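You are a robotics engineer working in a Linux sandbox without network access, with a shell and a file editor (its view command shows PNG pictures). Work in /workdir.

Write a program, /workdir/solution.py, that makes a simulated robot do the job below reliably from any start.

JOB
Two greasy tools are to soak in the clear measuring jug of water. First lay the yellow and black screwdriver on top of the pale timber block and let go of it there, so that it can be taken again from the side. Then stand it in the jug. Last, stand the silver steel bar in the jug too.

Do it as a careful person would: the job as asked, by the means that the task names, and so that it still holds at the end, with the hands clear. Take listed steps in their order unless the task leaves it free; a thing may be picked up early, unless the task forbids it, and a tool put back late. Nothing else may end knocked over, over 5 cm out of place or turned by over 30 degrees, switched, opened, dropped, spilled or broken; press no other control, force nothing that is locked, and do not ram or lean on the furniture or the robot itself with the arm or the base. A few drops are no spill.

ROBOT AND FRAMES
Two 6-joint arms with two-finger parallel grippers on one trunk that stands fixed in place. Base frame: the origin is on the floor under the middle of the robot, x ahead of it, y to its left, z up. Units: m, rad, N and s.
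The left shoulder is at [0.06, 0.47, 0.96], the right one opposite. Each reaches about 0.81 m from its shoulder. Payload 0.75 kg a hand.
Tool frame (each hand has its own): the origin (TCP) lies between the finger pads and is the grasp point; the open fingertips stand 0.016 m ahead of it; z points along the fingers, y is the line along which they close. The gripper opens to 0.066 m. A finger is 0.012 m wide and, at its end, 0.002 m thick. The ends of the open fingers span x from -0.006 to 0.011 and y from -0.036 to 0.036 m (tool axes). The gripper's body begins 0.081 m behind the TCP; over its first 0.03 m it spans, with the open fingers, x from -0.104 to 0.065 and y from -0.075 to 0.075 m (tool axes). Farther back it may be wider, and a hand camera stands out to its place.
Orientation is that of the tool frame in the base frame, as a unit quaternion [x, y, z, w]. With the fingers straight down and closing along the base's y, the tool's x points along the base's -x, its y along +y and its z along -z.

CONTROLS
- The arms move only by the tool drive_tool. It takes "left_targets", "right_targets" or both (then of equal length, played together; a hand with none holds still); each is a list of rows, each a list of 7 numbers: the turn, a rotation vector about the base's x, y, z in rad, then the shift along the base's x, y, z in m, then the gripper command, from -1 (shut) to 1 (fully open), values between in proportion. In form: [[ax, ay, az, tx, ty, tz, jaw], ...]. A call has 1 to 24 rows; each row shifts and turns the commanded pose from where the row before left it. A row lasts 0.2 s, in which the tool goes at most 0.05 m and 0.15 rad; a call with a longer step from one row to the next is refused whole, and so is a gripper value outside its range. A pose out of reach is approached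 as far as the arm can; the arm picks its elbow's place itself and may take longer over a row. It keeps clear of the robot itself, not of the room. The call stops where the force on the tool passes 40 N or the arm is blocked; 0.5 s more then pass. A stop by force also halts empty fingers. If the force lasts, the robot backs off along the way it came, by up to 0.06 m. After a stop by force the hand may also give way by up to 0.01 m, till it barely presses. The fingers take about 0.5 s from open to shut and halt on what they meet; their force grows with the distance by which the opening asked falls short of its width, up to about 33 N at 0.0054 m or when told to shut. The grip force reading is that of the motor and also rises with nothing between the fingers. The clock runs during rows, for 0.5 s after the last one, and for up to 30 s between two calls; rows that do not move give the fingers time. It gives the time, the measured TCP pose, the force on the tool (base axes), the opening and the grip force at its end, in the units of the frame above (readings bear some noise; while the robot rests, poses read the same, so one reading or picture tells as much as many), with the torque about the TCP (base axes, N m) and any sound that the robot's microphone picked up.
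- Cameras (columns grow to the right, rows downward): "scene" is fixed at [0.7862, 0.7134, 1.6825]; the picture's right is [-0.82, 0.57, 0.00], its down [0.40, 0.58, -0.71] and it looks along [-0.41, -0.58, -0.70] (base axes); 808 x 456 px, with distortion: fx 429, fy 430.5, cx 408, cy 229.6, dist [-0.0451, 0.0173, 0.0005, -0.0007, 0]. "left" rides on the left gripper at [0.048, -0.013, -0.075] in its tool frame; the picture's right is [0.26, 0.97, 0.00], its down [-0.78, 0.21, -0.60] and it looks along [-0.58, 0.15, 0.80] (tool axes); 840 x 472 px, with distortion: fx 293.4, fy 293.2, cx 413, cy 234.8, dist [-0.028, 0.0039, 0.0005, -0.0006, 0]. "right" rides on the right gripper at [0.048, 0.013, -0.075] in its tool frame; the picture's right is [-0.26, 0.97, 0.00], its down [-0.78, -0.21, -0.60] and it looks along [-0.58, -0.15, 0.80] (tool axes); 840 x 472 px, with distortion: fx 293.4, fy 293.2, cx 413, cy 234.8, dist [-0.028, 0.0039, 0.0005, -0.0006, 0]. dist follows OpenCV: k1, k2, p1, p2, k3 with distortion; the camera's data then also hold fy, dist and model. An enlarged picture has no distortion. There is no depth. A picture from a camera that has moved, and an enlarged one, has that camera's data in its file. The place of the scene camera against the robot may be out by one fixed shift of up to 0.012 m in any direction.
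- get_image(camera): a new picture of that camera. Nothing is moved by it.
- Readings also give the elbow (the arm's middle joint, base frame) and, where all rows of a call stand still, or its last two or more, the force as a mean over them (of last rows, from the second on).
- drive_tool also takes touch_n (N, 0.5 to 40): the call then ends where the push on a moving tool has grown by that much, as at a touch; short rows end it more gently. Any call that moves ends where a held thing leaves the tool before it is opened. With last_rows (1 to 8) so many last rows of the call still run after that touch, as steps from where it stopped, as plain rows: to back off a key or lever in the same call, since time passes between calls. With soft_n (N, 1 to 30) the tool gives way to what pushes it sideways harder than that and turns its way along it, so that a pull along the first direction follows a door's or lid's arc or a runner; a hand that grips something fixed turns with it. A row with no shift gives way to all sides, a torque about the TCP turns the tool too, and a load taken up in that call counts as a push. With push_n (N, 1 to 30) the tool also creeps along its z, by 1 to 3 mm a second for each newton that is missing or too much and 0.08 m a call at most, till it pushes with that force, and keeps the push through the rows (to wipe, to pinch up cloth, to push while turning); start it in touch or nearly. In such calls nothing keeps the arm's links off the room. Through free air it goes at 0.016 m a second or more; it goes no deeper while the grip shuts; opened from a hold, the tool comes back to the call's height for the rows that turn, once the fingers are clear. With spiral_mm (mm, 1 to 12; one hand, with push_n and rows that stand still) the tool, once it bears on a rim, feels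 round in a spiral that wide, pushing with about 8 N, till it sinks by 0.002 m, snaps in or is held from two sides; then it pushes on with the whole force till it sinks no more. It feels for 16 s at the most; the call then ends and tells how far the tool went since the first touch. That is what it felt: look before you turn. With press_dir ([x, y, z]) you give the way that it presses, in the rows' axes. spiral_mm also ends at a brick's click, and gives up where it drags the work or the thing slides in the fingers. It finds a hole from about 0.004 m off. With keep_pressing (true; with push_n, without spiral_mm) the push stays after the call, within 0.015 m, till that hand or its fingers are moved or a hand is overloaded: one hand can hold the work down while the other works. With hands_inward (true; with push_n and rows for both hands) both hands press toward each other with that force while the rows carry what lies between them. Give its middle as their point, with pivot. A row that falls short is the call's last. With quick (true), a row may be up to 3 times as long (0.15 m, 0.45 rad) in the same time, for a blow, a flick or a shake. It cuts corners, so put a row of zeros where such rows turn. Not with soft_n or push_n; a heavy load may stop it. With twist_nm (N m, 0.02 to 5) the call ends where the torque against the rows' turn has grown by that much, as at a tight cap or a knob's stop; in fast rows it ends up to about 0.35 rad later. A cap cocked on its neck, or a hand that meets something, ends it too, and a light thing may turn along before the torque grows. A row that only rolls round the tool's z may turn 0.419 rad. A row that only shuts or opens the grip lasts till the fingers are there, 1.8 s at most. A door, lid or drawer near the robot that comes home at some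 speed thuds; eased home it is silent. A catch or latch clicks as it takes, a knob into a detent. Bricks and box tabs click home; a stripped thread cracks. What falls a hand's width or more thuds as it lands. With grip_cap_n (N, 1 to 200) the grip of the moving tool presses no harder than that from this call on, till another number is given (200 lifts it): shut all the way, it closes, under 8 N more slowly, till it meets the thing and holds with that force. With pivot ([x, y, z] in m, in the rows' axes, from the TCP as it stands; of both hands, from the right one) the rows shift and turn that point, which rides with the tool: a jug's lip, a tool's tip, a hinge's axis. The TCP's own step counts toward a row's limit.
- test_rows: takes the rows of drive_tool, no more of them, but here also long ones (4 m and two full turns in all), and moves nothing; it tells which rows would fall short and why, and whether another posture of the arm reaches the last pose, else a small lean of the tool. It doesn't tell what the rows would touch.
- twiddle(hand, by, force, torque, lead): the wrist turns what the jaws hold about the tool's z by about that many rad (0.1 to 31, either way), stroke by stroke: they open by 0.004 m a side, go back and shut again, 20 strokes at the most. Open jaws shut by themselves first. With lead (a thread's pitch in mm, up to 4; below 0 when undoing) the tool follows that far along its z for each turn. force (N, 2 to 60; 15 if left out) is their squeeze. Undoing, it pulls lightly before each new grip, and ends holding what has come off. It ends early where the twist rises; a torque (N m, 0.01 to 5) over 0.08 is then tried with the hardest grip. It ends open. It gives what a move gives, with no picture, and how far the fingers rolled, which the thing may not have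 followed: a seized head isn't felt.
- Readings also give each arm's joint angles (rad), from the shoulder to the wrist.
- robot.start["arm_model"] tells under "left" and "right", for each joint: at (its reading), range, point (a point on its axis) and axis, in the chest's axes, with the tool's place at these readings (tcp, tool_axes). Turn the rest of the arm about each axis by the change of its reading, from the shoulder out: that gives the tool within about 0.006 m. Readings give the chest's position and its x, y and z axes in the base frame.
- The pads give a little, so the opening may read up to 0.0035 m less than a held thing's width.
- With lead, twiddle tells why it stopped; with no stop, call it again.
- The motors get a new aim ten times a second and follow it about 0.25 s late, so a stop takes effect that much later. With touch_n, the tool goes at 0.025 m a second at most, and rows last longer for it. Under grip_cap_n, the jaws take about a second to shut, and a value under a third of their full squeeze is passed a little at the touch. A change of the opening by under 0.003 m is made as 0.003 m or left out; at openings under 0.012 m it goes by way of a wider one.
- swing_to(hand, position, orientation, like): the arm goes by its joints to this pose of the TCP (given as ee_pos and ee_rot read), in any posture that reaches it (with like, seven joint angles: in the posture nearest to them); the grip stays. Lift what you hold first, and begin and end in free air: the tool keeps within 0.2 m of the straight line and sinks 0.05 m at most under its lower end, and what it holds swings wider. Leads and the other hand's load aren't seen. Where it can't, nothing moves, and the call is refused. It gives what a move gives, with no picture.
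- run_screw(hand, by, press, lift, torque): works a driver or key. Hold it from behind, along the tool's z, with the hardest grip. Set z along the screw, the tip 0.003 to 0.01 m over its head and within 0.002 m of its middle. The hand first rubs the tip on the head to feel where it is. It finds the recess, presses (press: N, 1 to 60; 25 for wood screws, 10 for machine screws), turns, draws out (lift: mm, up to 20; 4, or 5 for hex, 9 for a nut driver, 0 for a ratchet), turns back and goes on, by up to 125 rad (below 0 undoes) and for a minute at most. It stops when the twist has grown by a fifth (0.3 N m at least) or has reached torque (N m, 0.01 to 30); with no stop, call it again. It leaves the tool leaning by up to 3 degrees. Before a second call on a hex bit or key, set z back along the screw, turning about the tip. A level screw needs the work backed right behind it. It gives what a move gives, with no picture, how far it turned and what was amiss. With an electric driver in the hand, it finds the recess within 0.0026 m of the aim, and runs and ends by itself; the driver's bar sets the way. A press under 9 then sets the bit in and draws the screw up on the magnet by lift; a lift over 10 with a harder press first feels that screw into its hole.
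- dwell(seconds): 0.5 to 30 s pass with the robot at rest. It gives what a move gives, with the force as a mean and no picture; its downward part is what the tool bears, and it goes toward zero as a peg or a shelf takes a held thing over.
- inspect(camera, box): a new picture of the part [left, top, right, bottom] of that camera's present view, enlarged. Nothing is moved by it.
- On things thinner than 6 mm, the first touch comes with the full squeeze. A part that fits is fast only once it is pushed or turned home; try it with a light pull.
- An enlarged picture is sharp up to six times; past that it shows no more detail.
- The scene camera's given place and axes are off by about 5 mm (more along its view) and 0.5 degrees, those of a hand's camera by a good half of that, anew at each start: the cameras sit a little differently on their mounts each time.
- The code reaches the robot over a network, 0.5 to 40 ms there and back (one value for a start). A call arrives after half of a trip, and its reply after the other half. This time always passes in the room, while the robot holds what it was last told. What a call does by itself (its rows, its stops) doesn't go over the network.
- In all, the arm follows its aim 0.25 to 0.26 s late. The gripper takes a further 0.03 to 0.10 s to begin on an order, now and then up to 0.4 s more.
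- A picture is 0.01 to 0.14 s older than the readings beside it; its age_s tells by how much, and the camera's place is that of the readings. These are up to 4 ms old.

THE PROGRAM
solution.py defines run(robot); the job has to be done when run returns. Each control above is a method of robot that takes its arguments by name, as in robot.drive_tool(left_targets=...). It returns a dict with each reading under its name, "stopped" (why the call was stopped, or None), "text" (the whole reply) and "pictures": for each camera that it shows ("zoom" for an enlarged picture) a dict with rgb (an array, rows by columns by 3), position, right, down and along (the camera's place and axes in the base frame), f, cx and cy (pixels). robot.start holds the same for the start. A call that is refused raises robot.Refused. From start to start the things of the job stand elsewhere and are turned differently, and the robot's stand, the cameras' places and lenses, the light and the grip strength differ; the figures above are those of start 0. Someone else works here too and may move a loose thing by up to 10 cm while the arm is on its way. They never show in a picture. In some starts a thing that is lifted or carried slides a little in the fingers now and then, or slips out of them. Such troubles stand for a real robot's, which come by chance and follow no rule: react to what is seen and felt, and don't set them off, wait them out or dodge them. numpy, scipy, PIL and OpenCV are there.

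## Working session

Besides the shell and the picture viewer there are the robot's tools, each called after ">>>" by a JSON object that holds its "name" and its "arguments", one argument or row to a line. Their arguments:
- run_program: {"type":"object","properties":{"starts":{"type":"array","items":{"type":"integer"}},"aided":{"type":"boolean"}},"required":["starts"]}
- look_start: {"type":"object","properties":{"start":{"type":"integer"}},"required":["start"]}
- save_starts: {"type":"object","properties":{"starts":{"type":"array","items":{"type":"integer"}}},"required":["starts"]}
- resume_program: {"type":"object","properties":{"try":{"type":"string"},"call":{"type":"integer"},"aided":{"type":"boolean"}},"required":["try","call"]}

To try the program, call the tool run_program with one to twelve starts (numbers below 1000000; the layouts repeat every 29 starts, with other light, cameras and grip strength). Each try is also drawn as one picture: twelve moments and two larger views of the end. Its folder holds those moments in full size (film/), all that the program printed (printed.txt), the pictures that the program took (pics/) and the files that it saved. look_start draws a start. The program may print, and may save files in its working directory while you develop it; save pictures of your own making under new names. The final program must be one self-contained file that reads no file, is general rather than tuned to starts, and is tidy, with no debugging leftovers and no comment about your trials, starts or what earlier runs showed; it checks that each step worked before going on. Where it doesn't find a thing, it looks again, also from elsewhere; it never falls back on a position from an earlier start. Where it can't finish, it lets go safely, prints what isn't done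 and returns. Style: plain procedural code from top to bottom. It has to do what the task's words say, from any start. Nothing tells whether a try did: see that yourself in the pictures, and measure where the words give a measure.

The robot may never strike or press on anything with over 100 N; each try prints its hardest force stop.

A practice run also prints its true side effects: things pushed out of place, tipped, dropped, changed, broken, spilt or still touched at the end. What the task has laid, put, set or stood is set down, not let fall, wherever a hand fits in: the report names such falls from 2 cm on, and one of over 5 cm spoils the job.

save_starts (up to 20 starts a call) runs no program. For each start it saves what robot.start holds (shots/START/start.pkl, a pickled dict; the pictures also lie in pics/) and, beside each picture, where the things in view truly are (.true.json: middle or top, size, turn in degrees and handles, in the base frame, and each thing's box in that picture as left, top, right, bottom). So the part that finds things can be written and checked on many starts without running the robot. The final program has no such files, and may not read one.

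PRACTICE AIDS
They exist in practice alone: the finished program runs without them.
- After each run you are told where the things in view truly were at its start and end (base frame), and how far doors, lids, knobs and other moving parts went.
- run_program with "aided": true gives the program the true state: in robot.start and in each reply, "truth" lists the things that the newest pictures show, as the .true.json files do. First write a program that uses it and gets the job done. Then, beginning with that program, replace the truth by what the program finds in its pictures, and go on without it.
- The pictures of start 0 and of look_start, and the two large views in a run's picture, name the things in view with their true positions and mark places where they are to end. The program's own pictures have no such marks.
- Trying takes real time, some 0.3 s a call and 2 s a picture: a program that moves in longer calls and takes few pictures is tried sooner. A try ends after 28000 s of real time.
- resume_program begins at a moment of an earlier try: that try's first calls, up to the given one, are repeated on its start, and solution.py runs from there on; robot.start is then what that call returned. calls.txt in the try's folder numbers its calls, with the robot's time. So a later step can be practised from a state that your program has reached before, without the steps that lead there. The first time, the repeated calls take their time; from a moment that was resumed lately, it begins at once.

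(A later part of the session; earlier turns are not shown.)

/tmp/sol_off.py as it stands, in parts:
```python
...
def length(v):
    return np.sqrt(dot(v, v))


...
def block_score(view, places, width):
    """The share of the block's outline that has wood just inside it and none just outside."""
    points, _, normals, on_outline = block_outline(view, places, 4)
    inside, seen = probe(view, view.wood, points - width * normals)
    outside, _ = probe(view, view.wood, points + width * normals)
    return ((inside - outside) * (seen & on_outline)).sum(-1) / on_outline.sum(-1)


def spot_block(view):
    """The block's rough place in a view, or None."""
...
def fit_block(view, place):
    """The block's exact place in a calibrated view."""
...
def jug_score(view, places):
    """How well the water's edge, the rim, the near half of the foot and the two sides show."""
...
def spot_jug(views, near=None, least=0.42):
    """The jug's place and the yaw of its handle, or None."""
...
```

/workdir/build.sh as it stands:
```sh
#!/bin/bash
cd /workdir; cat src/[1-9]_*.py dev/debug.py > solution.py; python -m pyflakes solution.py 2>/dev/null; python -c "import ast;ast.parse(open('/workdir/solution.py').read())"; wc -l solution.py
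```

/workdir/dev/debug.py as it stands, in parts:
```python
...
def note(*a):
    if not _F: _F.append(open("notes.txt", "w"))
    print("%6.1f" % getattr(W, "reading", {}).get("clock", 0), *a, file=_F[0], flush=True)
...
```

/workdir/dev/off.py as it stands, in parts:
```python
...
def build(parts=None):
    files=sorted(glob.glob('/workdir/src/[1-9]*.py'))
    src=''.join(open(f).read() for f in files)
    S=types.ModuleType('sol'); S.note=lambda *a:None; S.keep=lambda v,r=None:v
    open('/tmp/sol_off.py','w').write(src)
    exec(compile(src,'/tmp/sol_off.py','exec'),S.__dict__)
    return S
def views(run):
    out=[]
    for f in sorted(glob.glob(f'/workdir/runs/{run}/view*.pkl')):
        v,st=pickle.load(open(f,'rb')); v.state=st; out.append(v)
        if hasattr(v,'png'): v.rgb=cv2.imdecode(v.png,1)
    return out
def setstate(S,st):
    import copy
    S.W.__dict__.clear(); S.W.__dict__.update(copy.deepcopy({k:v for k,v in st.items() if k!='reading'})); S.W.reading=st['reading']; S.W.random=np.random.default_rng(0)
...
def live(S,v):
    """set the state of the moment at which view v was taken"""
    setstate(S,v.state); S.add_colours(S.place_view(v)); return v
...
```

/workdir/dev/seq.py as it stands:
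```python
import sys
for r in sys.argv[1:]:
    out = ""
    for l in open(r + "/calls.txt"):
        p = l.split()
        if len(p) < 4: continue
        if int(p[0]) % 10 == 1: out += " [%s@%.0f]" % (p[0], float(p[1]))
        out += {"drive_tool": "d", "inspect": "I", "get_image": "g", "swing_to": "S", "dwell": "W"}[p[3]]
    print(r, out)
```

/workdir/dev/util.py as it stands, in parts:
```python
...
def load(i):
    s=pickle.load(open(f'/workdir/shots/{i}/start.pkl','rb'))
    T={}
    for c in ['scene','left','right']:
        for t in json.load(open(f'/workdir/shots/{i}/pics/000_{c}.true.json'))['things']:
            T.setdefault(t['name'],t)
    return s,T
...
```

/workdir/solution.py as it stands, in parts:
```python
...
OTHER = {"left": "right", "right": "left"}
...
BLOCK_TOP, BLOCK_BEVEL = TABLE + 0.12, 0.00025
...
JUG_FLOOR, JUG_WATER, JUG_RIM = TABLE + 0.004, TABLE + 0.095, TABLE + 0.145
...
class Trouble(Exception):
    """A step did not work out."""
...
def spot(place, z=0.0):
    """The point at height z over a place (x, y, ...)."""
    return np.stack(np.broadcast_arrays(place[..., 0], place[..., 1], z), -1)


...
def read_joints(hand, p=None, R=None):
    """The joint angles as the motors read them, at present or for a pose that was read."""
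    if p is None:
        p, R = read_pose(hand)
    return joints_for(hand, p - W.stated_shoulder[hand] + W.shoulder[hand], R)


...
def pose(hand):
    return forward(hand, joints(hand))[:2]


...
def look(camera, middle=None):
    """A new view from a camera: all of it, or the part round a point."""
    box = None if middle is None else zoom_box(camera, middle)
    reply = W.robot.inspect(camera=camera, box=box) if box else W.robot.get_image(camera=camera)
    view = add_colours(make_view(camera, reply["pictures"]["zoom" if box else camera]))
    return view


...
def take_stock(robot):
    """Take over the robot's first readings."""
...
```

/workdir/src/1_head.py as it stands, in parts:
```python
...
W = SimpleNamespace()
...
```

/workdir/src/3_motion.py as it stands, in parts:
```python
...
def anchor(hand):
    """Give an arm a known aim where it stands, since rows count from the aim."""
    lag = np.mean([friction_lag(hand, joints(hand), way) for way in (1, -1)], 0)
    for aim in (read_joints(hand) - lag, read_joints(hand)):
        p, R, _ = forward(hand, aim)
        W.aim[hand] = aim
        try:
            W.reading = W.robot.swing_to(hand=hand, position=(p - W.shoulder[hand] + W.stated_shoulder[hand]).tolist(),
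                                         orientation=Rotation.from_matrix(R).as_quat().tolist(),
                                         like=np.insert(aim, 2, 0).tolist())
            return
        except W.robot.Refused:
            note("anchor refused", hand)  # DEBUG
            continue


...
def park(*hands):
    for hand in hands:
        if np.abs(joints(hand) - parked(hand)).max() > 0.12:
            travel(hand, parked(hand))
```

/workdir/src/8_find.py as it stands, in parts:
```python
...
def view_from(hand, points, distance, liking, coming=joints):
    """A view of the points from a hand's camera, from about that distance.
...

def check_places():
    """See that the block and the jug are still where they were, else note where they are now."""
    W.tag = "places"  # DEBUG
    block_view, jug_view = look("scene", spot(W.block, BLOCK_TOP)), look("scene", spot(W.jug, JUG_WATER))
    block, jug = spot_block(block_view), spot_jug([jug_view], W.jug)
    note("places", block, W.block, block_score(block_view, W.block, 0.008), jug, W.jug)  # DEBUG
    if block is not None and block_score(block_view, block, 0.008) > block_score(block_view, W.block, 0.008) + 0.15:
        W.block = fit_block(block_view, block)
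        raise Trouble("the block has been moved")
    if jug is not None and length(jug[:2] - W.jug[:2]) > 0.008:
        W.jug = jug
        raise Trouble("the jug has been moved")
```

```bash
cd /workdir && grep -h "^.*places" runs/02[3-6]*/notes.txt | head -20; ls -d runs/*/ | sed 's/_start.*//' | uniq -c | tail -20; for r in 020 021 022 023 024 025 026 028 029 030 034; do echo $r $(ls runs/${r}_*/notes.txt 2>/dev/null | wc -l); done; df -h . | tail -1; nproc
```

```text
 120.7 places [0.315 0.051 1.74 ] [0.313 0.05  1.746] 0.6594555775324503 [ 0.529 -0.056  1.04 ] [ 0.531 -0.055  1.02 ]
 205.5 places [0.318 0.034 1.731] [0.313 0.05  1.746] 0.44707004229227704 [ 0.529 -0.056  1.04 ] [ 0.531 -0.055  1.02 ]
 298.9 places [0.309 0.052 1.726] [0.313 0.05  1.746] 0.49199823538462323 [ 0.531 -0.056  1.06 ] [ 0.531 -0.055  1.02 ]
 375.1 places [0.313 0.048 1.761] [0.313 0.05  1.746] 0.3634907404581706 [ 0.531 -0.056  1.06 ] [ 0.531 -0.055  1.02 ]
 118.7 places [0.335 0.142 0.084] [0.335 0.143 0.035] 0.59341828028361 [ 0.544 -0.1    5.36 ] [ 0.545 -0.099  5.36 ]
 195.5 places [0.334 0.145 0.06 ] [0.335 0.143 0.035] 0.4449094931284587 [ 0.544 -0.1    5.36 ] [ 0.545 -0.099  5.36 ]
 299.2 places [0.333 0.148 0.037] [0.335 0.143 0.035] 0.4625430504480998 [ 0.545 -0.1    5.36 ] [ 0.545 -0.101  5.36 ]
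 148.8 places None [ 0.326 -0.01   1.438] 0.5868795315424601 [ 0.552 -0.098  4.52 ] [ 0.554 -0.096  4.58 ]
 214.9 places [ 0.326 -0.014  1.412] [ 0.326 -0.01   1.438] 0.5623294909795126 [ 0.553 -0.098  4.54 ] [ 0.554 -0.096  4.58 ]
 323.8 places [ 0.326 -0.015  1.413] [ 0.326 -0.01   1.438] 0.5666285355885824 [ 0.554 -0.098  4.54 ] [ 0.552 -0.097  4.58 ]
 128.9 places [0.297 0.204 2.978] [0.299 0.203 2.955] 0.6846946875254313 [0.413 0.015 5.94 ] [0.413 0.015 5.96 ]
 204.3 places [0.297 0.205 2.961] [0.299 0.203 2.955] 0.5994709730148315 [0.412 0.015 1.56 ] [0.413 0.015 5.96 ]
 296.9 places [0.298 0.206 2.958] [0.299 0.203 2.955] 0.8223967552185059 [0.412 0.015 5.96 ] [0.412 0.015 5.96 ]
 384.1 places [0.296 0.204 2.967] [0.299 0.203 2.955] 0.5741447607676188 [0.412 0.015 5.96 ] [0.412 0.015 5.96 ]
 118.2 places [ 0.351 -0.027  1.859] [ 0.352 -0.025  1.869] 0.7461186250050863 [ 0.643 -0.125  0.92 ] [ 0.642 -0.124  0.92 ]
 191.2 places [ 0.333 -0.033  2.065] [ 0.352 -0.025  1.869] 0.5650352636973063 [ 0.643 -0.125  0.92 ] [ 0.642 -0.124  0.92 ]
 305.7 places None [ 0.352 -0.025  1.869] 0.6410478353500366 [ 0.643 -0.126  0.9  ] [ 0.643 -0.125  0.92 ]
 149.9 places [0.325 0.044 1.477] [0.325 0.044 1.486] 0.6003691355387369 [ 0.61  -0.084  6.1  ] [ 0.609 -0.085  6.1  ]
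 226.3 places None [0.325 0.044 1.486] 0.3058595259984334 [ 0.61  -0.084  6.18 ] [ 0.609 -0.085  6.1  ]
 313.3 places [0.324 0.046 1.474] [0.325 0.044 1.486] 0.4583333333333333 [ 0.609 -0.084  6.18 ] [ 0.609 -0.085  6.1  ]
      6 runs/016
     12 runs/017
      4 runs/018
     12 runs/019
     12 runs/020
     12 runs/026
     12 runs/027
      1 runs/028
      1 runs/029
      1 runs/030
     12 runs/031
      4 runs/032
     12 runs/033
      1 runs/034
     12 runs/035
      1 runs/036
020 12
021 0
022 0
023 0
024 0
025 0
026 12
028 1
029 0
030 0
034 0
/dev/vda        252G  9.2G   72G  12% /
2
```

```bash
cd /workdir && cat dev/debug.py; cat > dev/t_places.py <<'E'
from off import *
S=build(); W=S.W
for run in sorted(glob.glob('/workdir/runs/02[06]_*')+glob.glob('/workdir/runs/019_*')):
    run=os.path.basename(run)
    vs=[v for v in views(run) if v.state.get('tag')=='places']
    for b,j in zip(vs[::2],vs[1::2]):
        live(S,b); live(S,j)
        block=S.spot_block(b); jug=S.spot_jug([j],W.jug)
        old=S.block_score(b,W.block,0.008)
        s=run+' old %.2f'%old
        if block is not None:
            f=S.fit_block(b,block)
            s+=' gain %.2f'%(S.block_score(b,block,0.008)-old)+' fit '+str((f-W.block).round(3))+' gain %.2f'%(S.block_score(b,f,0.008)-old)
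        else: s+=' none'
        s+=' | jug old %.2f'%S.jug_score(j,W.jug[:2])
        if jug is not None: s+=' new %.2f d %.1f'%(S.jug_score(j,jug[:2]),1000*S.length(jug[:2]-W.jug[:2]))
        print(s,flush=True)
E
cd dev && timeout 550 python t_places.py 2>&1 | tail -130
```

```text
import pickle, copy, time
np.set_printoptions(suppress=True, precision=3, linewidth=220)
_F = []; _N = [0]; _T0 = time.time(); _TRUTH = {}; _SHIFT = [np.zeros(3)]
def note(*a):
    if not _F: _F.append(open("notes.txt", "w"))
    print("%6.1f" % getattr(W, "reading", {}).get("clock", 0), *a, file=_F[0], flush=True)
def keep(view, reply=None):
    _N[0] += 1
    view.number = _N[0]
    view.truth = (reply or {}).get("truth"); view.tag = getattr(W, "tag", "")
    for t in view.truth or []: _TRUTH[t["name"]] = t
    state = {k: v for k, v in W.__dict__.items() if k not in ("robot", "whole", "random", "views", "errors", "jug_views")}
    slim = SimpleNamespace(**{k: v for k, v in view.__dict__.items() if not (isinstance(v, np.ndarray) and v.size > 10000)})
    slim.png = cv2.imencode(".png", view.rgb)[1]
    pickle.dump((slim, state), open("view%03d.pkl" % _N[0], "wb"))
    return view
def truth(name):
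    key = {"bar": "extension bar"}.get(name, name)
    hits = [t for n, t in _TRUTH.items() if key in n]
    return hits[0] if hits else None
def report(what, name=None, lie=None, score=0):
    if what == "survey":
        note("survey block", W.block, "jug", W.jug, "panel", W.panel)
        if truth("timber") and truth("jug"):
            _SHIFT[0] = np.r_[W.block[:2] - truth("timber")["centre"][:2], 0]
            t = truth("jug")
            note("  shift", 1000 * _SHIFT[0], "jug error", 1000 * (spot(W.jug) - _SHIFT[0] - t["centre"] + .0155 * heading(np.radians(t["yaw"])))[:2], (np.degrees(W.jug[2]) - t["yaw"] + 180) % 360 - 180)
        return
    t = truth(name)
    if lie is None or not t:
        return note(what, name, "#%d score %.2f" % (_N[0], score), *(lie or ()))
    note(what, name, "#%d score %.2f" % (_N[0], score), *lie, "ERR", (1000 * (lie[0] - _SHIFT[0] - t["centre"])).round(1), "yaw %.0f" % ((np.degrees(yaw_of(lie[1])) - t["yaw"] + 180) % 360 - 180),
         {k: v for k, v in t.items() if k not in ("name", "centre", "yaw", "box", "top")})
_run = run
def run(robot):
    _run(robot)
    import resource
    note("rss", resource.getrusage(resource.RUSAGE_SELF).ru_maxrss // 1000, "cpu", time.process_time(), "real", time.time() - _T0)
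019_start110 old 0.86 gain 0.01 fit [-0.    -0.    -0.002] gain 0.00 | jug old 0.69 new 0.71 d 1.3
019_start110 old 0.78 gain -0.03 fit [-0.     0.    -0.002] gain 0.00 | jug old 0.68 new 0.70 d 1.5
019_start110 old 0.82 gain 0.01 fit [-0.001  0.    -0.004] gain 0.00 | jug old 0.62 new 0.63 d 0.5
019_start116 old 0.77 gain 0.02 fit [-0.    -0.    -0.003] gain -0.00 | jug old 0.76 new 0.76 d 0.6
019_start116 old 0.79 gain 0.01 fit [ 0. -0. -0.] gain 0.00 | jug old 0.74 new 0.74 d 0.8
019_start116 old 0.78 gain 0.03 fit [ 0. -0.  0.] gain -0.00 | jug old 0.58 new 0.61 d 2.0
019_start119 old 0.86 gain 0.01 fit [-0.     0.     0.003] gain 0.00 | jug old 0.63 new 0.68 d 2.1
019_start119 old 0.74 gain -0.03 fit [-0.     0.    -0.004] gain -0.00 | jug old 0.62 new 0.66 d 1.9
019_start119 old 0.73 gain 0.03 fit [-0.  0. -0.] gain -0.00 | jug old 0.61 new 0.62 d 1.0
019_start119 old 0.75 gain 0.03 fit [-0.     0.     0.001] gain 0.00 | jug old 0.59 new 0.61 d 1.1
019_start121 old 0.73 gain -0.01 fit [-0. -0.  0.] gain 0.00 | jug old 0.62 new 0.63 d 0.6
019_start121 old 0.87 gain 0.00 fit [-0.    -0.     0.001] gain -0.00 | jug old 0.59 new 0.60 d 0.5
019_start121 old 0.87 gain -0.00 fit [-0. -0.  0.] gain -0.00 | jug old 0.51 new 0.56 d 2.6
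019_start126 old 0.83 gain 0.01 fit [-0.    -0.     0.002] gain -0.00 | jug old 0.59 new 0.62 d 1.5
019_start126 old 0.82 gain 0.00 fit [-0.     0.     0.002] gain -0.00 | jug old 0.54 new 0.57 d 1.8
019_start129 old 0.87 gain -0.01 fit [-0.001  0.     0.   ] gain -0.00 | jug old 0.66 new 0.66 d 0.2
019_start129 old 0.72 gain -0.01 fit [-0.001  0.    -0.004] gain -0.00 | jug old 0.61 new 0.61 d 0.2
019_start129 old 0.68 gain 0.06 fit [-0.     0.    -0.001] gain -0.00 | jug old 0.53 new 0.54 d 0.7
019_start134 old 0.70 gain -0.02 fit [ 0.     0.    -0.002] gain -0.00 | jug old 0.61 new 0.62 d 0.6
019_start134 old 0.44 gain -0.00 fit [ 0.    -0.    -0.001] gain 0.00 | jug old 0.57 new 0.57 d 0.6
019_start134 old 0.70 gain -0.00 fit [ 0.    -0.    -0.001] gain -0.00 | jug old 0.52 new 0.54 d 1.0
019_start140 old 0.78 gain -0.00 fit [-0.    -0.     0.002] gain 0.00 | jug old 0.61 new 0.62 d 1.0
019_start140 old 0.80 gain 0.00 fit [ 0.    -0.     0.001] gain 0.00 | jug old 0.59 new 0.60 d 0.8
019_start140 old 0.80 gain -0.27 fit [ 0.022  0.009 -0.328] gain -0.27 | jug old 0.60 new 0.60 d 0.5
019_start141 old 0.69 gain -0.02 fit [-0.  0.  0.] gain 0.00 | jug old 0.62 new 0.64 d 1.2
019_start141 old 0.83 gain -0.00 fit [0.    0.    0.001] gain 0.00 | jug old 0.62 new 0.64 d 1.0
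019_start141 old 0.83 gain -0.00 fit [ 0.     0.    -0.001] gain 0.00 | jug old 0.57 new 0.58 d 0.8
019_start141 old 0.83 gain -0.01 fit [0. 0. 0.] gain 0.00 | jug old 0.55 new 0.56 d 0.7
019_start142 old 0.81 gain 0.01 fit [ 0.     0.    -0.001] gain 0.00 | jug old 0.68 new 0.70 d 1.0
019_start142 old 0.93 gain 0.01 fit [ 0. -0. -0.] gain -0.00 | jug old 0.68 new 0.69 d 1.0
019_start142 old 0.94 gain 0.01 fit [ 0. -0. -0.] gain -0.00 | jug old 0.64 new 0.66 d 1.3
019_start142 old 0.94 gain -0.00 fit [ 0. -0. -0.] gain -0.00 | jug old 0.61 new 0.63 d 1.1
019_start143 old 0.80 gain 0.02 fit [-0.    -0.     0.001] gain 0.00 | jug old 0.60 new 0.63 d 1.4
019_start143 old 0.60 gain 0.00 fit [-0.001  0.    -0.004] gain -0.02 | jug old 0.57 new 0.59 d 1.2
019_start143 old 0.84 gain 0.01 fit [-0.  0.  0.] gain 0.00 | jug old 0.52 new 0.54 d 1.4
019_start143 old 0.84 gain 0.00 fit [-0.  0. -0.] gain -0.00 | jug old 0.47 new 0.52 d 1.7
020_start119 old 0.81 gain 0.01 fit [-0.     0.     0.004] gain -0.00 | jug old 0.65 new 0.68 d 1.6
020_start119 old 0.68 gain 0.02 fit [-0.     0.     0.001] gain -0.00 | jug old 0.65 new 0.68 d 1.4
020_start119 old 0.74 gain 0.00 fit [-0.     0.     0.001] gain 0.00 | jug old 0.56 new 0.57 d 1.0
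020_start119 old 0.67 gain 0.11 fit [-0.     0.     0.003] gain -0.00 | jug old 0.57 new 0.57 d 1.6
020_start122 old 0.77 gain 0.01 fit [ 0.    -0.     0.002] gain 0.00 | jug old 0.82 new 0.82 d 0.8
020_start122 old 0.86 gain -0.00 fit [ 0.    -0.    -0.001] gain 0.00 | jug old 0.76 new 0.78 d 1.2
020_start122 old 0.86 gain -0.00 fit [-0.  0. -0.] gain -0.00 | jug old 0.64 new 0.65 d 0.7
020_start123 old 0.86 gain -0.00 fit [-0.    -0.     0.001] gain -0.00 | jug old 0.53 new 0.55 d 1.1
020_start123 old 0.23 none | jug old 0.55 new 0.57 d 1.3
020_start123 old 0.21 gain 0.11 fit [ 0.026 -0.057  0.851] gain 0.07 | jug old 0.50 new 0.50 d 0.1
020_start124 old 0.82 gain 0.01 fit [-0.    -0.    -0.001] gain -0.00 | jug old 0.59 new 0.59 d 0.9
020_start124 old 0.87 gain -0.00 fit [ 0. -0. -0.] gain -0.00 | jug old 0.51 new 0.52 d 1.3
020_start124 old 0.88 gain 0.01 fit [-0.     0.    -0.003] gain 0.00 | jug old 0.49 new 0.50 d 0.4
020_start125 old 0.86 gain 0.00 fit [-0.     0.    -0.001] gain -0.00 | jug old 0.65 new 0.65 d 0.4
020_start125 old 0.89 gain 0.01 fit [-0.  0.  0.] gain 0.00 | jug old 0.61 new 0.61 d 0.3
020_start125 old 0.93 gain 0.01 fit [-0.     0.    -0.001] gain 0.00 | jug old 0.62 new 0.63 d 1.5
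020_start125 old 0.87 gain 0.02 fit [-0.  0.  0.] gain 0.00 | jug old 0.64 new 0.66 d 1.2
020_start126 old 0.82 gain 0.01 fit [-0.     0.     0.003] gain -0.00 | jug old 0.60 new 0.60 d 0.7
020_start126 old 0.82 gain 0.00 fit [-0.     0.     0.003] gain -0.00 | jug old 0.55 new 0.56 d 1.2
020_start126 old 0.82 gain 0.01 fit [-0.     0.     0.002] gain -0.00 | jug old 0.47 new 0.50 d 3.3
020_start127 old 0.60 gain -0.00 fit [-0.    -0.    -0.001] gain -0.00 | jug old 0.74 new 0.77 d 1.8
020_start127 old 0.73 gain 0.00 fit [-0.    -0.    -0.001] gain -0.00 | jug old 0.71 new 0.73 d 1.5
020_start127 old 0.88 gain -0.00 fit [ 0. -0. -0.] gain -0.00 | jug old 0.63 new 0.65 d 1.4
020_start128 old 0.92 gain 0.04 fit [-0.     0.    -0.001] gain 0.00 | jug old 0.61 new 0.62 d 0.7
020_start128 old 0.87 gain 0.04 fit [-0.001  0.    -0.002] gain 0.00 | jug old 0.56 new 0.57 d 0.9
020_start128 old 0.88 gain 0.06 fit [-0.     0.    -0.001] gain 0.00 | jug old 0.49 new 0.50 d 0.8
020_start130 old 0.51 gain 0.10 fit [-0.     0.    -0.002] gain -0.00 | jug old 0.76 new 0.77 d 1.1
020_start130 old 0.67 gain 0.06 fit [-0.    -0.    -0.002] gain -0.00 | jug old 0.71 new 0.72 d 1.1
020_start130 old 0.67 gain 0.06 fit [-0.    -0.    -0.003] gain -0.00 | jug old 0.67 new 0.68 d 1.3
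020_start130 old 0.54 gain 0.09 fit [-0.    -0.    -0.002] gain -0.00 | jug old 0.60 new 0.61 d 0.8
020_start135 old 0.62 gain 0.11 fit [-0.     0.001  0.001] gain -0.04 | jug old 0.64 new 0.72 d 3.5
020_start135 old 0.42 gain 0.00 fit [-0.     0.    -0.001] gain 0.00 | jug old 0.63 new 0.72 d 3.8
020_start135 old 0.54 gain 0.04 fit [-0.  0. -0.] gain 0.00 | jug old 0.57 new 0.58 d 1.3
020_start135 old 0.78 gain 0.00 fit [-0.  0.  0.] gain -0.00 | jug old 0.20
020_start140 old 0.82 gain -0.31 fit [ 0.021  0.008 -0.35 ] gain -0.32 | jug old 0.63 new 0.63 d 0.7
020_start140 old 0.80 gain -0.31 fit [ 0.023  0.009 -0.35 ] gain -0.28 | jug old 0.62 new 0.64 d 0.8
020_start140 old 0.80 gain -0.31 fit [ 0.021  0.009 -0.336] gain -0.30 | jug old 0.57 new 0.58 d 2.2
026_start120 old 0.66 gain -0.07 fit [-0.     0.    -0.001] gain -0.00 | jug old 0.72 new 0.74 d 1.4
026_start120 old 0.45 gain -0.03 fit [-0.     0.001  0.   ] gain -0.01 | jug old 0.71 new 0.73 d 1.5
026_start120 old 0.49 gain 0.01 fit [-0. -0.  0.] gain -0.00 | jug old 0.65 new 0.67 d 0.8
026_start120 old 0.36 gain 0.03 fit [-0.     0.    -0.002] gain -0.00 | jug old 0.64 new 0.64 d 1.0
026_start202 old 0.59 gain 0.07 fit [ 0.001 -0.001 -0.004] gain -0.03 | jug old 0.66 new 0.71 d 1.5
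026_start202 old 0.44 gain 0.01 fit [-0.    -0.    -0.002] gain -0.02 | jug old 0.66 new 0.71 d 1.4
026_start202 old 0.46 gain -0.00 fit [ 0.001 -0.    -0.   ] gain -0.01 | jug old 0.57 new 0.58 d 0.7
026_start216 old 0.59 none | jug old 0.58 new 0.63 d 2.1
026_start216 old 0.56 gain 0.04 fit [ 0.     0.    -0.003] gain -0.00 | jug old 0.59 new 0.64 d 1.9
026_start216 old 0.57 gain 0.04 fit [ 0.     0.    -0.002] gain 0.00 | jug old 0.56 new 0.58 d 1.8
026_start218 old 0.68 gain 0.02 fit [-0.     0.     0.001] gain 0.00 | jug old 0.53 new 0.54 d 0.7
026_start218 old 0.60 gain 0.00 fit [-0.     0.     0.001] gain 0.00 | jug old 0.55 new 0.56 d 0.9
026_start218 old 0.82 gain -0.01 fit [-0.     0.     0.001] gain -0.00 | jug old 0.53 new 0.53 d 0.8
026_start218 old 0.57 gain -0.01 fit [-0.     0.     0.001] gain -0.00 | jug old 0.49 new 0.50 d 0.3
026_start220 old 0.75 gain -0.00 fit [-0.     0.001 -0.001] gain -0.00 | jug old 0.77 new 0.78 d 0.9
026_start220 old 0.57 gain -0.00 fit [-0.     0.     0.001] gain -0.00 | jug old 0.75 new 0.76 d 1.1
026_start220 old 0.64 none | jug old 0.71 new 0.71 d 0.4
026_start222 old 0.60 gain 0.00 fit [-0.     0.     0.001] gain -0.00 | jug old 0.71 new 0.76 d 1.7
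026_start222 old 0.31 gain 0.05 fit [ 0.012 -0.018  0.008] gain 0.04 | jug old 0.71 new 0.76 d 1.8
026_start222 old 0.46 gain 0.04 fit [-0.  0.  0.] gain 0.00 | jug old 0.68 new 0.72 d 1.4
026_start222 old 0.35 none | jug old 0.68 new 0.70 d 1.2
026_start242 old 0.72 gain -0.01 fit [ 0. -0. -0.] gain 0.00 | jug old 0.67 new 0.68 d 0.3
026_start242 old 0.93 gain -0.01 fit [-0.    -0.    -0.001] gain -0.00 | jug old 0.42 new 0.42 d 1.1
026_start242 old 0.70 gain 0.00 fit [-0. -0. -0.] gain 0.00 | jug old 0.59 new 0.69 d 4.2
026_start267 old 0.84 gain 0.01 fit [-0. -0. -0.] gain -0.00 | jug old 0.78 new 0.79 d 0.7
026_start267 old 0.88 gain 0.00 fit [-0.    -0.     0.001] gain -0.00 | jug old 0.78 new 0.79 d 1.0
026_start267 old 0.88 gain 0.01 fit [-0. -0.  0.] gain -0.00 | jug old 0.63 new 0.65 d 1.0
026_start274 old 0.72 gain 0.04 fit [-0.    -0.    -0.002] gain 0.00 | jug old 0.67 new 0.68 d 1.0
026_start274 old 0.84 gain 0.01 fit [-0.    -0.    -0.002] gain 0.00 | jug old 0.66 new 0.68 d 1.3
026_start274 old 0.87 gain 0.00 fit [-0.     0.    -0.002] gain 0.00 | jug old 0.55 new 0.61 d 3.7
026_start278 old 0.86 gain -0.02 fit [ 0.    -0.     0.001] gain 0.00 | jug old 0.74 new 0.76 d 1.1
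026_start278 old 0.58 gain 0.04 fit [0.    0.    0.006] gain -0.00 | jug old 0.69 new 0.70 d 1.1
026_start278 old 0.59 gain -0.01 fit [ 0.    -0.     0.001] gain 0.00 | jug old 0.57 new 0.58 d 0.8
026_start280 old 0.61 gain 0.00 fit [ 0.  0. -0.] gain 0.00 | jug old 0.68 new 0.76 d 2.7
026_start280 old 0.72 gain 0.00 fit [ 0.  0. -0.] gain -0.00 | jug old 0.66 new 0.74 d 2.6
026_start280 old 0.73 gain 0.01 fit [ 0.     0.    -0.001] gain 0.00 | jug old 0.52 new 0.55 d 2.0
026_start280 old 0.87 gain -0.00 fit [ 0.    -0.    -0.001] gain -0.00 | jug old 0.23
026_start286 old 0.65 gain -0.00 fit [ 0.     0.    -0.001] gain -0.00 | jug old 0.61 new 0.63 d 1.4
026_start286 old 0.76 gain 0.00 fit [ 0.  0. -0.] gain -0.00 | jug old 0.53 new 0.55 d 1.1
026_start286 old 0.76 gain -0.01 fit [-0. -0.  0.] gain 0.00 | jug old 0.48 new 0.55 d 2.7
026_start286 old 0.74 gain -0.00 fit [-0. -0.  0.] gain 0.00 | jug old 0.44 new 0.51 d 2.6
```

```bash
cd /workdir && cat runs/036_start928003/solution.py | head -40; cat runs/036_start928003/printed.txt | cut -c1-600 | head -30; sed -n 36,64p runs/035_start928003/calls.txt; cat runs/035_start928003/printed.txt; python dev/seq.py runs/035_start928003; grep -n "swing_to" runs/035_start928003/calls.txt
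```

```text
def run(robot):
    s = robot.start
    print({k: s[k] for k in s if k.startswith("left")}, s["stopped"], s["text"][-200:])
    robot.get_image(camera="left")
    r = robot.get_image(camera="scene")
    for t in r.get("truth", []):
        if "screwd" in t["name"]: print(t)
{'left_ee_pos': [0.5781, 0.3381, 0.9174], 'left_ee_rot': [0.8, 0.58, -0.104, 0.114], 'left_ft_force': [2.3, 0.6, 1.0], 'left_moment': [-0.07, 0.13, -0.03], 'left_opening': 0.0, 'left_gripper_force': 22.9, 'left_joint angles': [0.136, 0.675, 0.0, 1.059, 0.312, 1.407, -1.805], 'left_elbow': [0.292, 0.4382, 1.1569], "left joints allow a turn about the tool's z of": [1.222, -4.712]} stopped in row 7 (left hand): the held thing left the tool; the commanded pose is now the measured one  position: [0.0, -0.0002, 0.9599]
chest axes: [[1.0, 0.0, 0.0], [0.0, 1.0, 0.0], [0.0, 0.0, 1.0]]
stopped in row 7 (left hand): the held thing left the tool; the commanded pose is now the measured one
{'name': 'cross screwdriver', 'centre': [0.561, 0.276, 0.875], 'size': [0.204, 0.034, 0.031], 'yaw': -110.0, 'tilt': 0, 'foot_top_z': [0.86, 0.891], 'handles': [[0.581, 0.329, 0.875]]}
36 76.8 s get_image
37 82.8 s drive_tool
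38 85.8 s drive_tool
39 86.7 s drive_tool
40 86.7 s get_image
41 88.4 s drive_tool
42 89.4 s drive_tool
43 89.4 s get_image
44 91.1 s drive_tool
45 92.7 s drive_tool
46 95.2 s drive_tool
47 97.4 s swing_to
48 98.1 s swing_to
49 99.2 s dwell
50 100.3 s drive_tool
51 103.6 s drive_tool
52 105.4 s drive_tool
53 106.1 s drive_tool
54 106.9 s swing_to
55 111.7 s drive_tool
56 111.7 s inspect
57 113.5 s drive_tool
58 118.2 s drive_tool
59 118.2 s get_image
60 124.1 s drive_tool
61 127.0 s drive_tool
62 128.2 s drive_tool
63 128.2 s get_image
64 129.9 s drive_tool
Trying again: the screwdriver slipped out of the fingers.
runs/035_start928003  [1@1]SdSdgIddgd [11@20]gdgddgddgd [21@44]gdgdgddggI [31@67]dgdIdgdddg [41@88]ddgdddSSWd [51@104]dddSdIddgd [61@127]ddgdgddddd [71@141]gIgdgIdddg [81@160]IgddIIdddd [91@182]Idgddgdgdd [101@206]ddddgIgdgI [111@227]dddgIgdIId [121@245]ddddgdddgd [131@273]IIddgdddgd [141@299]gdddddgIgd [151@316]gIddgIgddI [161@339]IddddIdddg [171@373]ddgdgddddd [181@383]ddddgIgdgI [191@404]dddgIgdIId [201@428]ddddgdddgd [211@456]I
1:1 1.0 s swing_to
3:3 5.8 s swing_to
47:47 97.4 s swing_to
48:48 98.1 s swing_to
54:54 106.9 s swing_to
```

```bash
cd /workdir && cp runs/036_start928003/solution.py solution.py
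```

```text
(no output)
```

>>> {"name": "resume_program", "arguments": {
  "try": "035_start928003",
  "call": 47,
  "aided": true
}}

```text
start 928003: the program ran to its end; ended at 100 s after 2 calls; force stops 0; side effects: none; picture: runs/037_start928003/film.png
truly, at the start (base frame, m): cross screwdriver middle [0.558, 0.274, 0.875], turned -106.0 degrees; small pale timber block middle [0.373, 0.068, 0.92], turned 68.0 degrees; measuring jug middle [0.597, -0.147, 0.932], turned 38.0 degrees; extension bar middle [0.328, -0.202, 0.869], turned -75.0 degrees
truly, at the end (base frame, m): cross screwdriver middle [0.551, 0.279, 0.875], turned -103.0 degrees; small pale timber block middle [0.373, 0.068, 0.92], turned 68.0 degrees; measuring jug middle [0.597, -0.147, 0.932], turned 38.0 degrees; extension bar middle [0.328, -0.202, 0.869], turned -75.0 degrees; conveyor start button middle [0.632, 0.27, 0.929], slid to -0.0 (shut 0.0, open 0.004); conveyor stop button middle [0.632, 0.228, 0.929], slid to -0.0 (shut 0.0, open 0.004); jog button middle [0.632, 0.186, 0.929], slid to -0.0 (shut 0.0, open 0.004); counter zero button middle [0.632, 0.144, 0.929], slid to -0.0 (shut 0.0, open 0.004); speed dial middle [0.717, 0.16, 0.933], turned to 50.0 degrees (shut 0.0, open 100.0); line main switch middle [0.638, 0.092, 0.932], turned to 90.0 degrees (shut 0.0, open 90.0); conveyor emergency stop middle [0.73, 0.092, 0.951], slid to 0.0 (shut 0.0, open 0.008); tip cap middle [0.875, 0.353, 0.89], turned 0.0 degrees; syringe plunger middle [0.733, 0.603, 0.876], slid to -0.0 (shut 0.0, open 0.066); syringe middle [0.754, 0.603, 0.875], turned 97.0 degrees; syringe middle [0.875, 0.419, 0.89], turned 0.0 degrees; syringe plunger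 middle [0.875, 0.44, 0.89], slid to -0.0 (shut 0.0, open 0.066)
truly, parts that move: conveyor start button slides from 0 (shut) to 4 (open) mm: -0 at the start, -0 to -0 on the way, -0 at the end; conveyor stop button slides from 0 (shut) to 4 (open) mm: -0 at the start, -0 to -0 on the way, -0 at the end; jog button slides from 0 (shut) to 4 (open) mm: -0 at the start, -0 to -0 on the way, -0 at the end; counter zero button slides from 0 (shut) to 4 (open) mm: -0 at the start, -0 to -0 on the way, -0 at the end; speed dial turns from 0 (shut) to 100 (open) degrees: 50 at the start, 50 to 50 on the way, 50 at the end; line main switch turns from 0 (shut) to 90 (open) degrees: 90 at the start, 90 to 90 on the way, 90 at the end; conveyor emergency stop slides from 0 (shut) to 8 (open) mm: 0 at the start, 0 to 0 on the way, 0 at the end; syringe plunger slides from 0 (shut) to 66 (open) mm: -0 at the start, -0 to -0 on the way, -0 at the end
{'left_ee_pos': [0.5773, 0.3367, 0.9236], 'left_ee_rot': [0.801, 0.578, -0.098, 0.118], 'left_ft_force': [-25.5, 3.5, -3.6], 'left_moment': [-0.1, -0.33, 0.11], 'left_opening': 0.0, 'left_gripper_force': 22.9, 'left_joint angles': [0.138, 0.658, 0.0, 1.072, -2.831, -1.4, 1.335], 'left_elbow': [0.288, 0.4382, 1.1609]} None int angles: [-0.26, -0.515, 0.0, 1.744, 0.037, 1.665, 0.002]
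right_elbow: [-0.0321, -0.445, 1.25]
chest position: [0.0, -0.0002, 0.9599]
chest axes: [[1.0, 0.0, 0.0], [0.0, 1.0, 0.0], [0.0, 0.0, 1.0]]
{'name': 'cross screwdriver', 'centre': [0.551, 0.279, 0.875], 'size': [0.204, 0.034, 0.031], 'yaw': -103.0, 'tilt': 22, 'foot_top_z': [0.854, 0.896], 'handles': [[0.564, 0.334, 0.875]]}
```

```bash
cd /workdir && cp keep/final_033.py solution.py && cat > dev/t_like.py <<'E'
from off import *
from scipy.spatial.transform import Rotation
S=build(); W=S.W
st=pickle.load(open(sorted(glob.glob('/workdir/shots/*/start.pkl'))[0],'rb'))
S.take_stock(types.SimpleNamespace(start=st))
print(S.read_joints('left',np.array([0.5781, 0.3381, 0.9174]),Rotation.from_quat([0.8, 0.58, -0.104, 0.114]).as_matrix()))
print([0.136, 0.675, 0.0, 1.059, 0.312, 1.407, -1.805])
for h in S.HANDS: print(h,S.read_joints(h),st[h+'_joint angles']); print(st['arm_model'][h])
vs=views('026_start120')
for v in vs[::6]:
    setstate(S,v.state)
    for h in S.HANDS: print(h,S.read_joints(h),W.reading[h+'_joint angles'])
E
cd dev && python t_like.py; cat exp_aim.py | head -60
```

```text
[-0.135  0.675  1.062 -0.314  1.406  1.804]
[0.136, 0.675, 0.0, 1.059, 0.312, 1.407, -1.805]
left [-0.862  0.156  0.91   0.001  2.085 -0.86 ] [0.862, 0.155, 0.0, 0.911, -0.002, 2.084, 0.86]
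{'at': [0.86272, 0.15533, 0.0, 0.91159, -0.00105, 2.08462, 0.86045], 'range': [[-3.05433, 3.05433], [-1.81514, 1.22173], [0.0, 0.0], [0.03491, 3.10669], [-3.05433, 3.05433], [-1.8326, 2.19911], [-3.05433, 3.05433]], 'point': [[0.06, 0.47, -0.048], [0.06, 0.47, 0.0], [0.06, 0.47, 0.0], [0.1284, 0.3901, 0.2872], [0.2424, 0.257, 0.3837], [0.2993, 0.1905, 0.432], [0.2987, 0.1914, 0.3273]], 'axis': [[0.0, 0.0, -1.0], [0.7596, 0.6504, 0.0], [0.0, 0.0, 0.0], [0.7596, 0.6504, 0.0], [-0.5695, 0.6652, -0.4828], [0.7593, 0.6508, 0.0009], [0.0058, -0.0081, 1.0]], 'slides': [False, False, False, False, False, False, False], 'tcp': [0.2982, 0.1921, 0.2323], 'tool_axes': [[-1.0, 0.001, 0.005], [0.001, 1.0, 0.0081], [-0.005, 0.0081, -1.0]]}
right [-0.    -0.335  1.583  0.     1.9    0.004] [0.0, -0.335, 0.0, 1.583, 0.0, 1.901, 0.002]
{'at': [-0.00035, -0.33545, 0.0, 1.58354, 0.00087, 1.90014, 0.00227], 'range': [[-3.05433, 3.05433], [-1.81514, 1.22173], [0.0, 0.0], [0.03491, 3.10669], [-3.05433, 3.05433], [-1.8326, 2.19911], [-3.05433, 3.05433]], 'point': [[0.06, -0.47, -0.0481], [0.06, -0.47, 0.0], [0.06, -0.47, 0.0], [0.0175, -0.47, 0.3029], [0.2071, -0.47, 0.3663], [0.302, -0.4701, 0.398], [0.3013, -0.47, 0.2933]], 'axis': [[0.0, 0.0, 1.0], [0.0003, 1.0, 0.0], [0.0, 0.0, 0.0], [0.0003, 1.0, 0.0], [0.9484, -0.0003, 0.3172], [0.0, 1.0, 0.0008], [-0.0065, 0.0008, -1.0]], 'slides': [False, False, False, False, False, False, False], 'tcp': [0.3007, -0.4699, 0.1983], 'tool_axes': [[-1.0, 0.003, 0.0057], [0.003, 1.0, 0.0008], [-0.0057, 0.0008, -1.0]]}
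left [ 0.247 -0.511  1.735  0.005  1.648 -0.003] [-0.246, -0.51, 0.0, 1.735, -0.007, 1.649, 0.003]
right [-0.251 -0.513  1.735  0.006  1.647 -0.001] [-0.25, -0.511, 0.0, 1.735, 0.005, 1.648, 0.0]
left [ 0.247 -0.509  1.728 -0.005  1.654 -0.005] [-0.246, -0.51, 0.0, 1.728, 0.003, 1.655, 0.003]
right [ 1.233 -0.532  2.221 -0.25   0.501  2.393] [1.232, -0.532, 0.0, 2.22, -0.243, 0.503, 2.386]
left [ 0.247 -0.507  1.727 -0.002  1.655 -0.005] [-0.248, -0.506, 0.0, 1.726, 0.003, 1.655, 0.003]
right [-0.251 -0.512  1.734 -0.006  1.65  -0.005] [-0.253, -0.511, 0.0, 1.733, -0.005, 1.651, -0.009]
left [-0.029  0.399  1.495 -0.     1.227 -0.967] [0.028, 0.4, 0.0, 1.496, 0.0, 1.225, 0.965]
right [ 0.968  0.399  1.063  0.184  0.762 -1.599] [0.967, 0.4, 0.0, 1.063, 0.185, 0.763, -1.6]
left [-1.061  0.546  0.759 -0.004  1.811 -0.01 ] [1.061, 0.546, 0.0, 0.759, 0.002, 1.812, 0.01]
right [ 1.313 -0.44   1.492 -0.106  1.343  0.499] [1.314, -0.44, 0.0, 1.492, -0.108, 1.346, 0.499]
left [ 0.244 -0.516  1.735  0.008  1.629  0.001] [-0.243, -0.517, 0.0, 1.735, -0.009, 1.628, 0.0]
right [ 1.328  0.157  1.204 -0.3    1.272 -2.592] [1.328, 0.155, 0.0, 1.206, -0.302, 1.271, -2.59]
left [-0.681 -0.361  1.512 -0.206  0.851  2.657] [0.682, -0.361, 0.0, 1.513, 0.204, 0.848, -2.658]
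right [0.803 0.518 1.103 0.773 1.395 1.719] [0.801, 0.517, 0.0, 1.103, 0.775, 1.395, 1.717]
left [ 0.245 -0.515  1.731  0.008  1.633  0.005] [-0.244, -0.515, 0.0, 1.73, -0.009, 1.635, -0.007]
right [ 0.793  0.259  1.088 -0.188  0.774  0.093] [0.792, 0.26, 0.0, 1.087, -0.187, 0.777, 0.091]
left [ 0.257 -0.521  1.734 -0.012  1.636  0.014] [-0.255, -0.52, 0.0, 1.733, 0.01, 1.637, -0.012]
right [0.423 0.42  1.067 0.248 1.588 1.618] [0.422, 0.421, 0.0, 1.065, 0.248, 1.59, 1.618]
left [-0.721  0.095  1.394 -0.533  1.041  0.803] [0.721, 0.096, 0.0, 1.393, 0.532, 1.04, -0.803]
right [ 0.634  0.466  1.416 -0.163  1.079 -2.435] [0.634, 0.464, 0.0, 1.417, -0.164, 1.077, -2.436]
left [ 0.242 -0.515  1.731  0.005  1.635 -0.002] [-0.241, -0.515, 0.0, 1.73, -0.005, 1.635, 0.002]
right [0.577 0.619 1.07  0.154 1.707 0.594] [0.576, 0.618, 0.0, 1.072, 0.155, 1.707, 0.592]
left [-0.618  0.017  1.844 -1.23   0.729 -1.267] [0.618, 0.019, 0.0, 1.843, 1.23, 0.731, 1.265]
right [ 0.984  0.154  2.06  -0.905  0.766  1.65 ] [0.984, 0.155, 0.0, 2.059, -0.904, 0.766, 1.648]
left [-0.406 -0.272  1.536 -0.823  1.056 -0.844] [0.407, -0.272, 0.0, 1.536, 0.824, 1.058, 0.843]
right [ 0.891  0.323  1.11  -0.648  0.891 -2.379] [0.89, 0.323, 0.0, 1.114, -0.649, 0.888, -2.379]
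left [ 0.239 -0.519  1.733 -0.003  1.635 -0.002] [-0.239, -0.52, 0.0, 1.733, 0.003, 1.635, 0.002]
right [0.257 0.283 1.321 0.931 1.246 1.457] [0.257, 0.283, 0.0, 1.321, 0.932, 1.244, 1.456]


def run(robot):
    take_stock(robot)
    h="right"
    def sync():
        p,R,_=forward(h,W.aim[h]); c=W.reading["clock"]
        W.reading=robot.swing_to(hand=h,position=list(map(float,p)),orientation=list(map(float,Rotation.from_matrix(R).as_quat())),like=list(map(float,np.insert(W.aim[h],2,0))))
        note("  sync %.1fs"%(W.reading["clock"]-c),(1000*(read_joints(h)-W.aim[h])).round(), W.reading["text"][:100].replace("\n"," "))
    def go(qs,tag,speed=.15):
        W.trim[h]*=0
        drive(h,qs,speed)
        W.trim[h]*=0
        note(tag,"resid",(1000*(read_joints(h)-W.aim[h]-friction_lag(h,qs[-1],W.way[h]))).round(),"way",W.way[h],"miss",(1000*(pose(h)[0]-forward(h,qs[-1])[0])).round(1),"true-model",(1000*(np.delete(W.reading[h+"_joint angles"],2)-read_joints(h))).round())
    A=np.array([.3,-.2,1.4,.3,1.2,.5]); B=np.array([.5,0.,1.6,.5,1.0,.8]); 
    def probe_(tag):
        go([A],tag+" A0"); go([B],tag+" B"); go([A],tag+" A")
    probe_("first"); sync(); sync(); probe_("synced")
    rng=np.random.default_rng(1)
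    for k in range(3):
        for j in range(4):
            go([np.array([.3,-.4,1.5,0,1.2,0])+rng.uniform(-1,1,6)*[.4,.3,.4,1.5,.7,2.5]],"  rnd")
        probe_("after")
    sync(); probe_("synced")
    grip(h,0.03); grip(h,0.066); probe_("gripped")
    W.reading=robot.dwell(seconds=1); probe_("dwelled")
    sync()
    for q3 in (1.0,.8,.65,.55,.45):
        C=np.array([.4,.75-q3/2,q3,0,1.2,0])
        go([C],"far %.2f"%q3); go(list(straight(h,C,-.03*UP)),"  down",.05); go([C],"  up",.05); sync()
    probe_("end")
```

```bash
cd /workdir && python - <<'E'
import re
p='src/3_motion.py'; s=open(p).read()
s=s.replace('like=np.insert(aim, 2, 0).tolist())','like=list(W.reading[hand + "_joint angles"]))')
open(p,'w').write(s)
p='src/8_find.py'; s=open(p).read()
i=s.index('def check_places')
s=s[:i]+'''def second_opinion(hand, point):
    """A view of a point from above, from an idle hand."""
    view = view_from(hand, point[None], 0.36, lambda _, sight: -3 * sight[:, 2])
    park(hand)
    return view


def check_places(idle_hand):
    """See that the block and the jug are still where they were. A new place is noted once two cameras show it."""
    def block_has_moved(view):
        return block is not None and block_score(view, block, 0.008) > block_score(view, W.block, 0.008) + 0.15

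    def jug_has_moved():
        return jug is not None and length(jug[:2] - W.jug[:2]) > 0.008

    W.tag = "places"  # DEBUG
    block_view, jug_view = look("scene", spot(W.block, BLOCK_TOP)), look("scene", spot(W.jug, JUG_WATER))
    block, jug = spot_block(block_view), spot_jug([jug_view], W.jug)
    W.tag = "opinion"; note("places", block, W.block, block_score(block_view, W.block, 0.008), jug, W.jug)  # DEBUG
    if block_has_moved(block_view) and block_has_moved(second_opinion(idle_hand, spot(block, BLOCK_TOP))):
        W.block = fit_block(block_view, block)
        raise Trouble("the block has been moved")
    if jug_has_moved():
        jug = spot_jug([jug_view, second_opinion(idle_hand, spot(jug, JUG_WATER))], W.jug)
    if jug_has_moved():
        W.jug = jug
        raise Trouble("the jug has been moved")
'''
open(p,'w').write(s)
p='src/9_flow.py'; s=open(p).read()
s=s.replace('    check_places()\n','    check_places(OTHER[hand])\n')
open(p,'w').write(s)
E
./build.sh && cat >> solution.py <<'E'

# forced test: believe the block and the jug to be elsewhere just before they are checked
_check = check_places
_done = set()
def check_places(hand):
    name = next(iter(W.held.values()))[0]
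    if "block" not in _done:
        _done.add("block"); true = W.block.copy(); W.block = W.block + [0.025, -0.03, 0.2]
        try:
            _check(hand); print("block shift NOT seen"); W.block = true
        finally:
            print("block", true, W.block)
    elif name == "bar" and "jug" not in _done and pose(OTHER[hand])[0][2] > JUG_RIM:
        _done.add("jug"); true = W.jug.copy(); W.jug = W.jug + [-0.02, 0.015, 0]
        try:
            _check(hand); print("jug shift NOT seen"); W.jug = true
        finally:
            print("jug", true, W.jug)
    else:
        _check(hand)
E
```

```text
1875 solution.py
```

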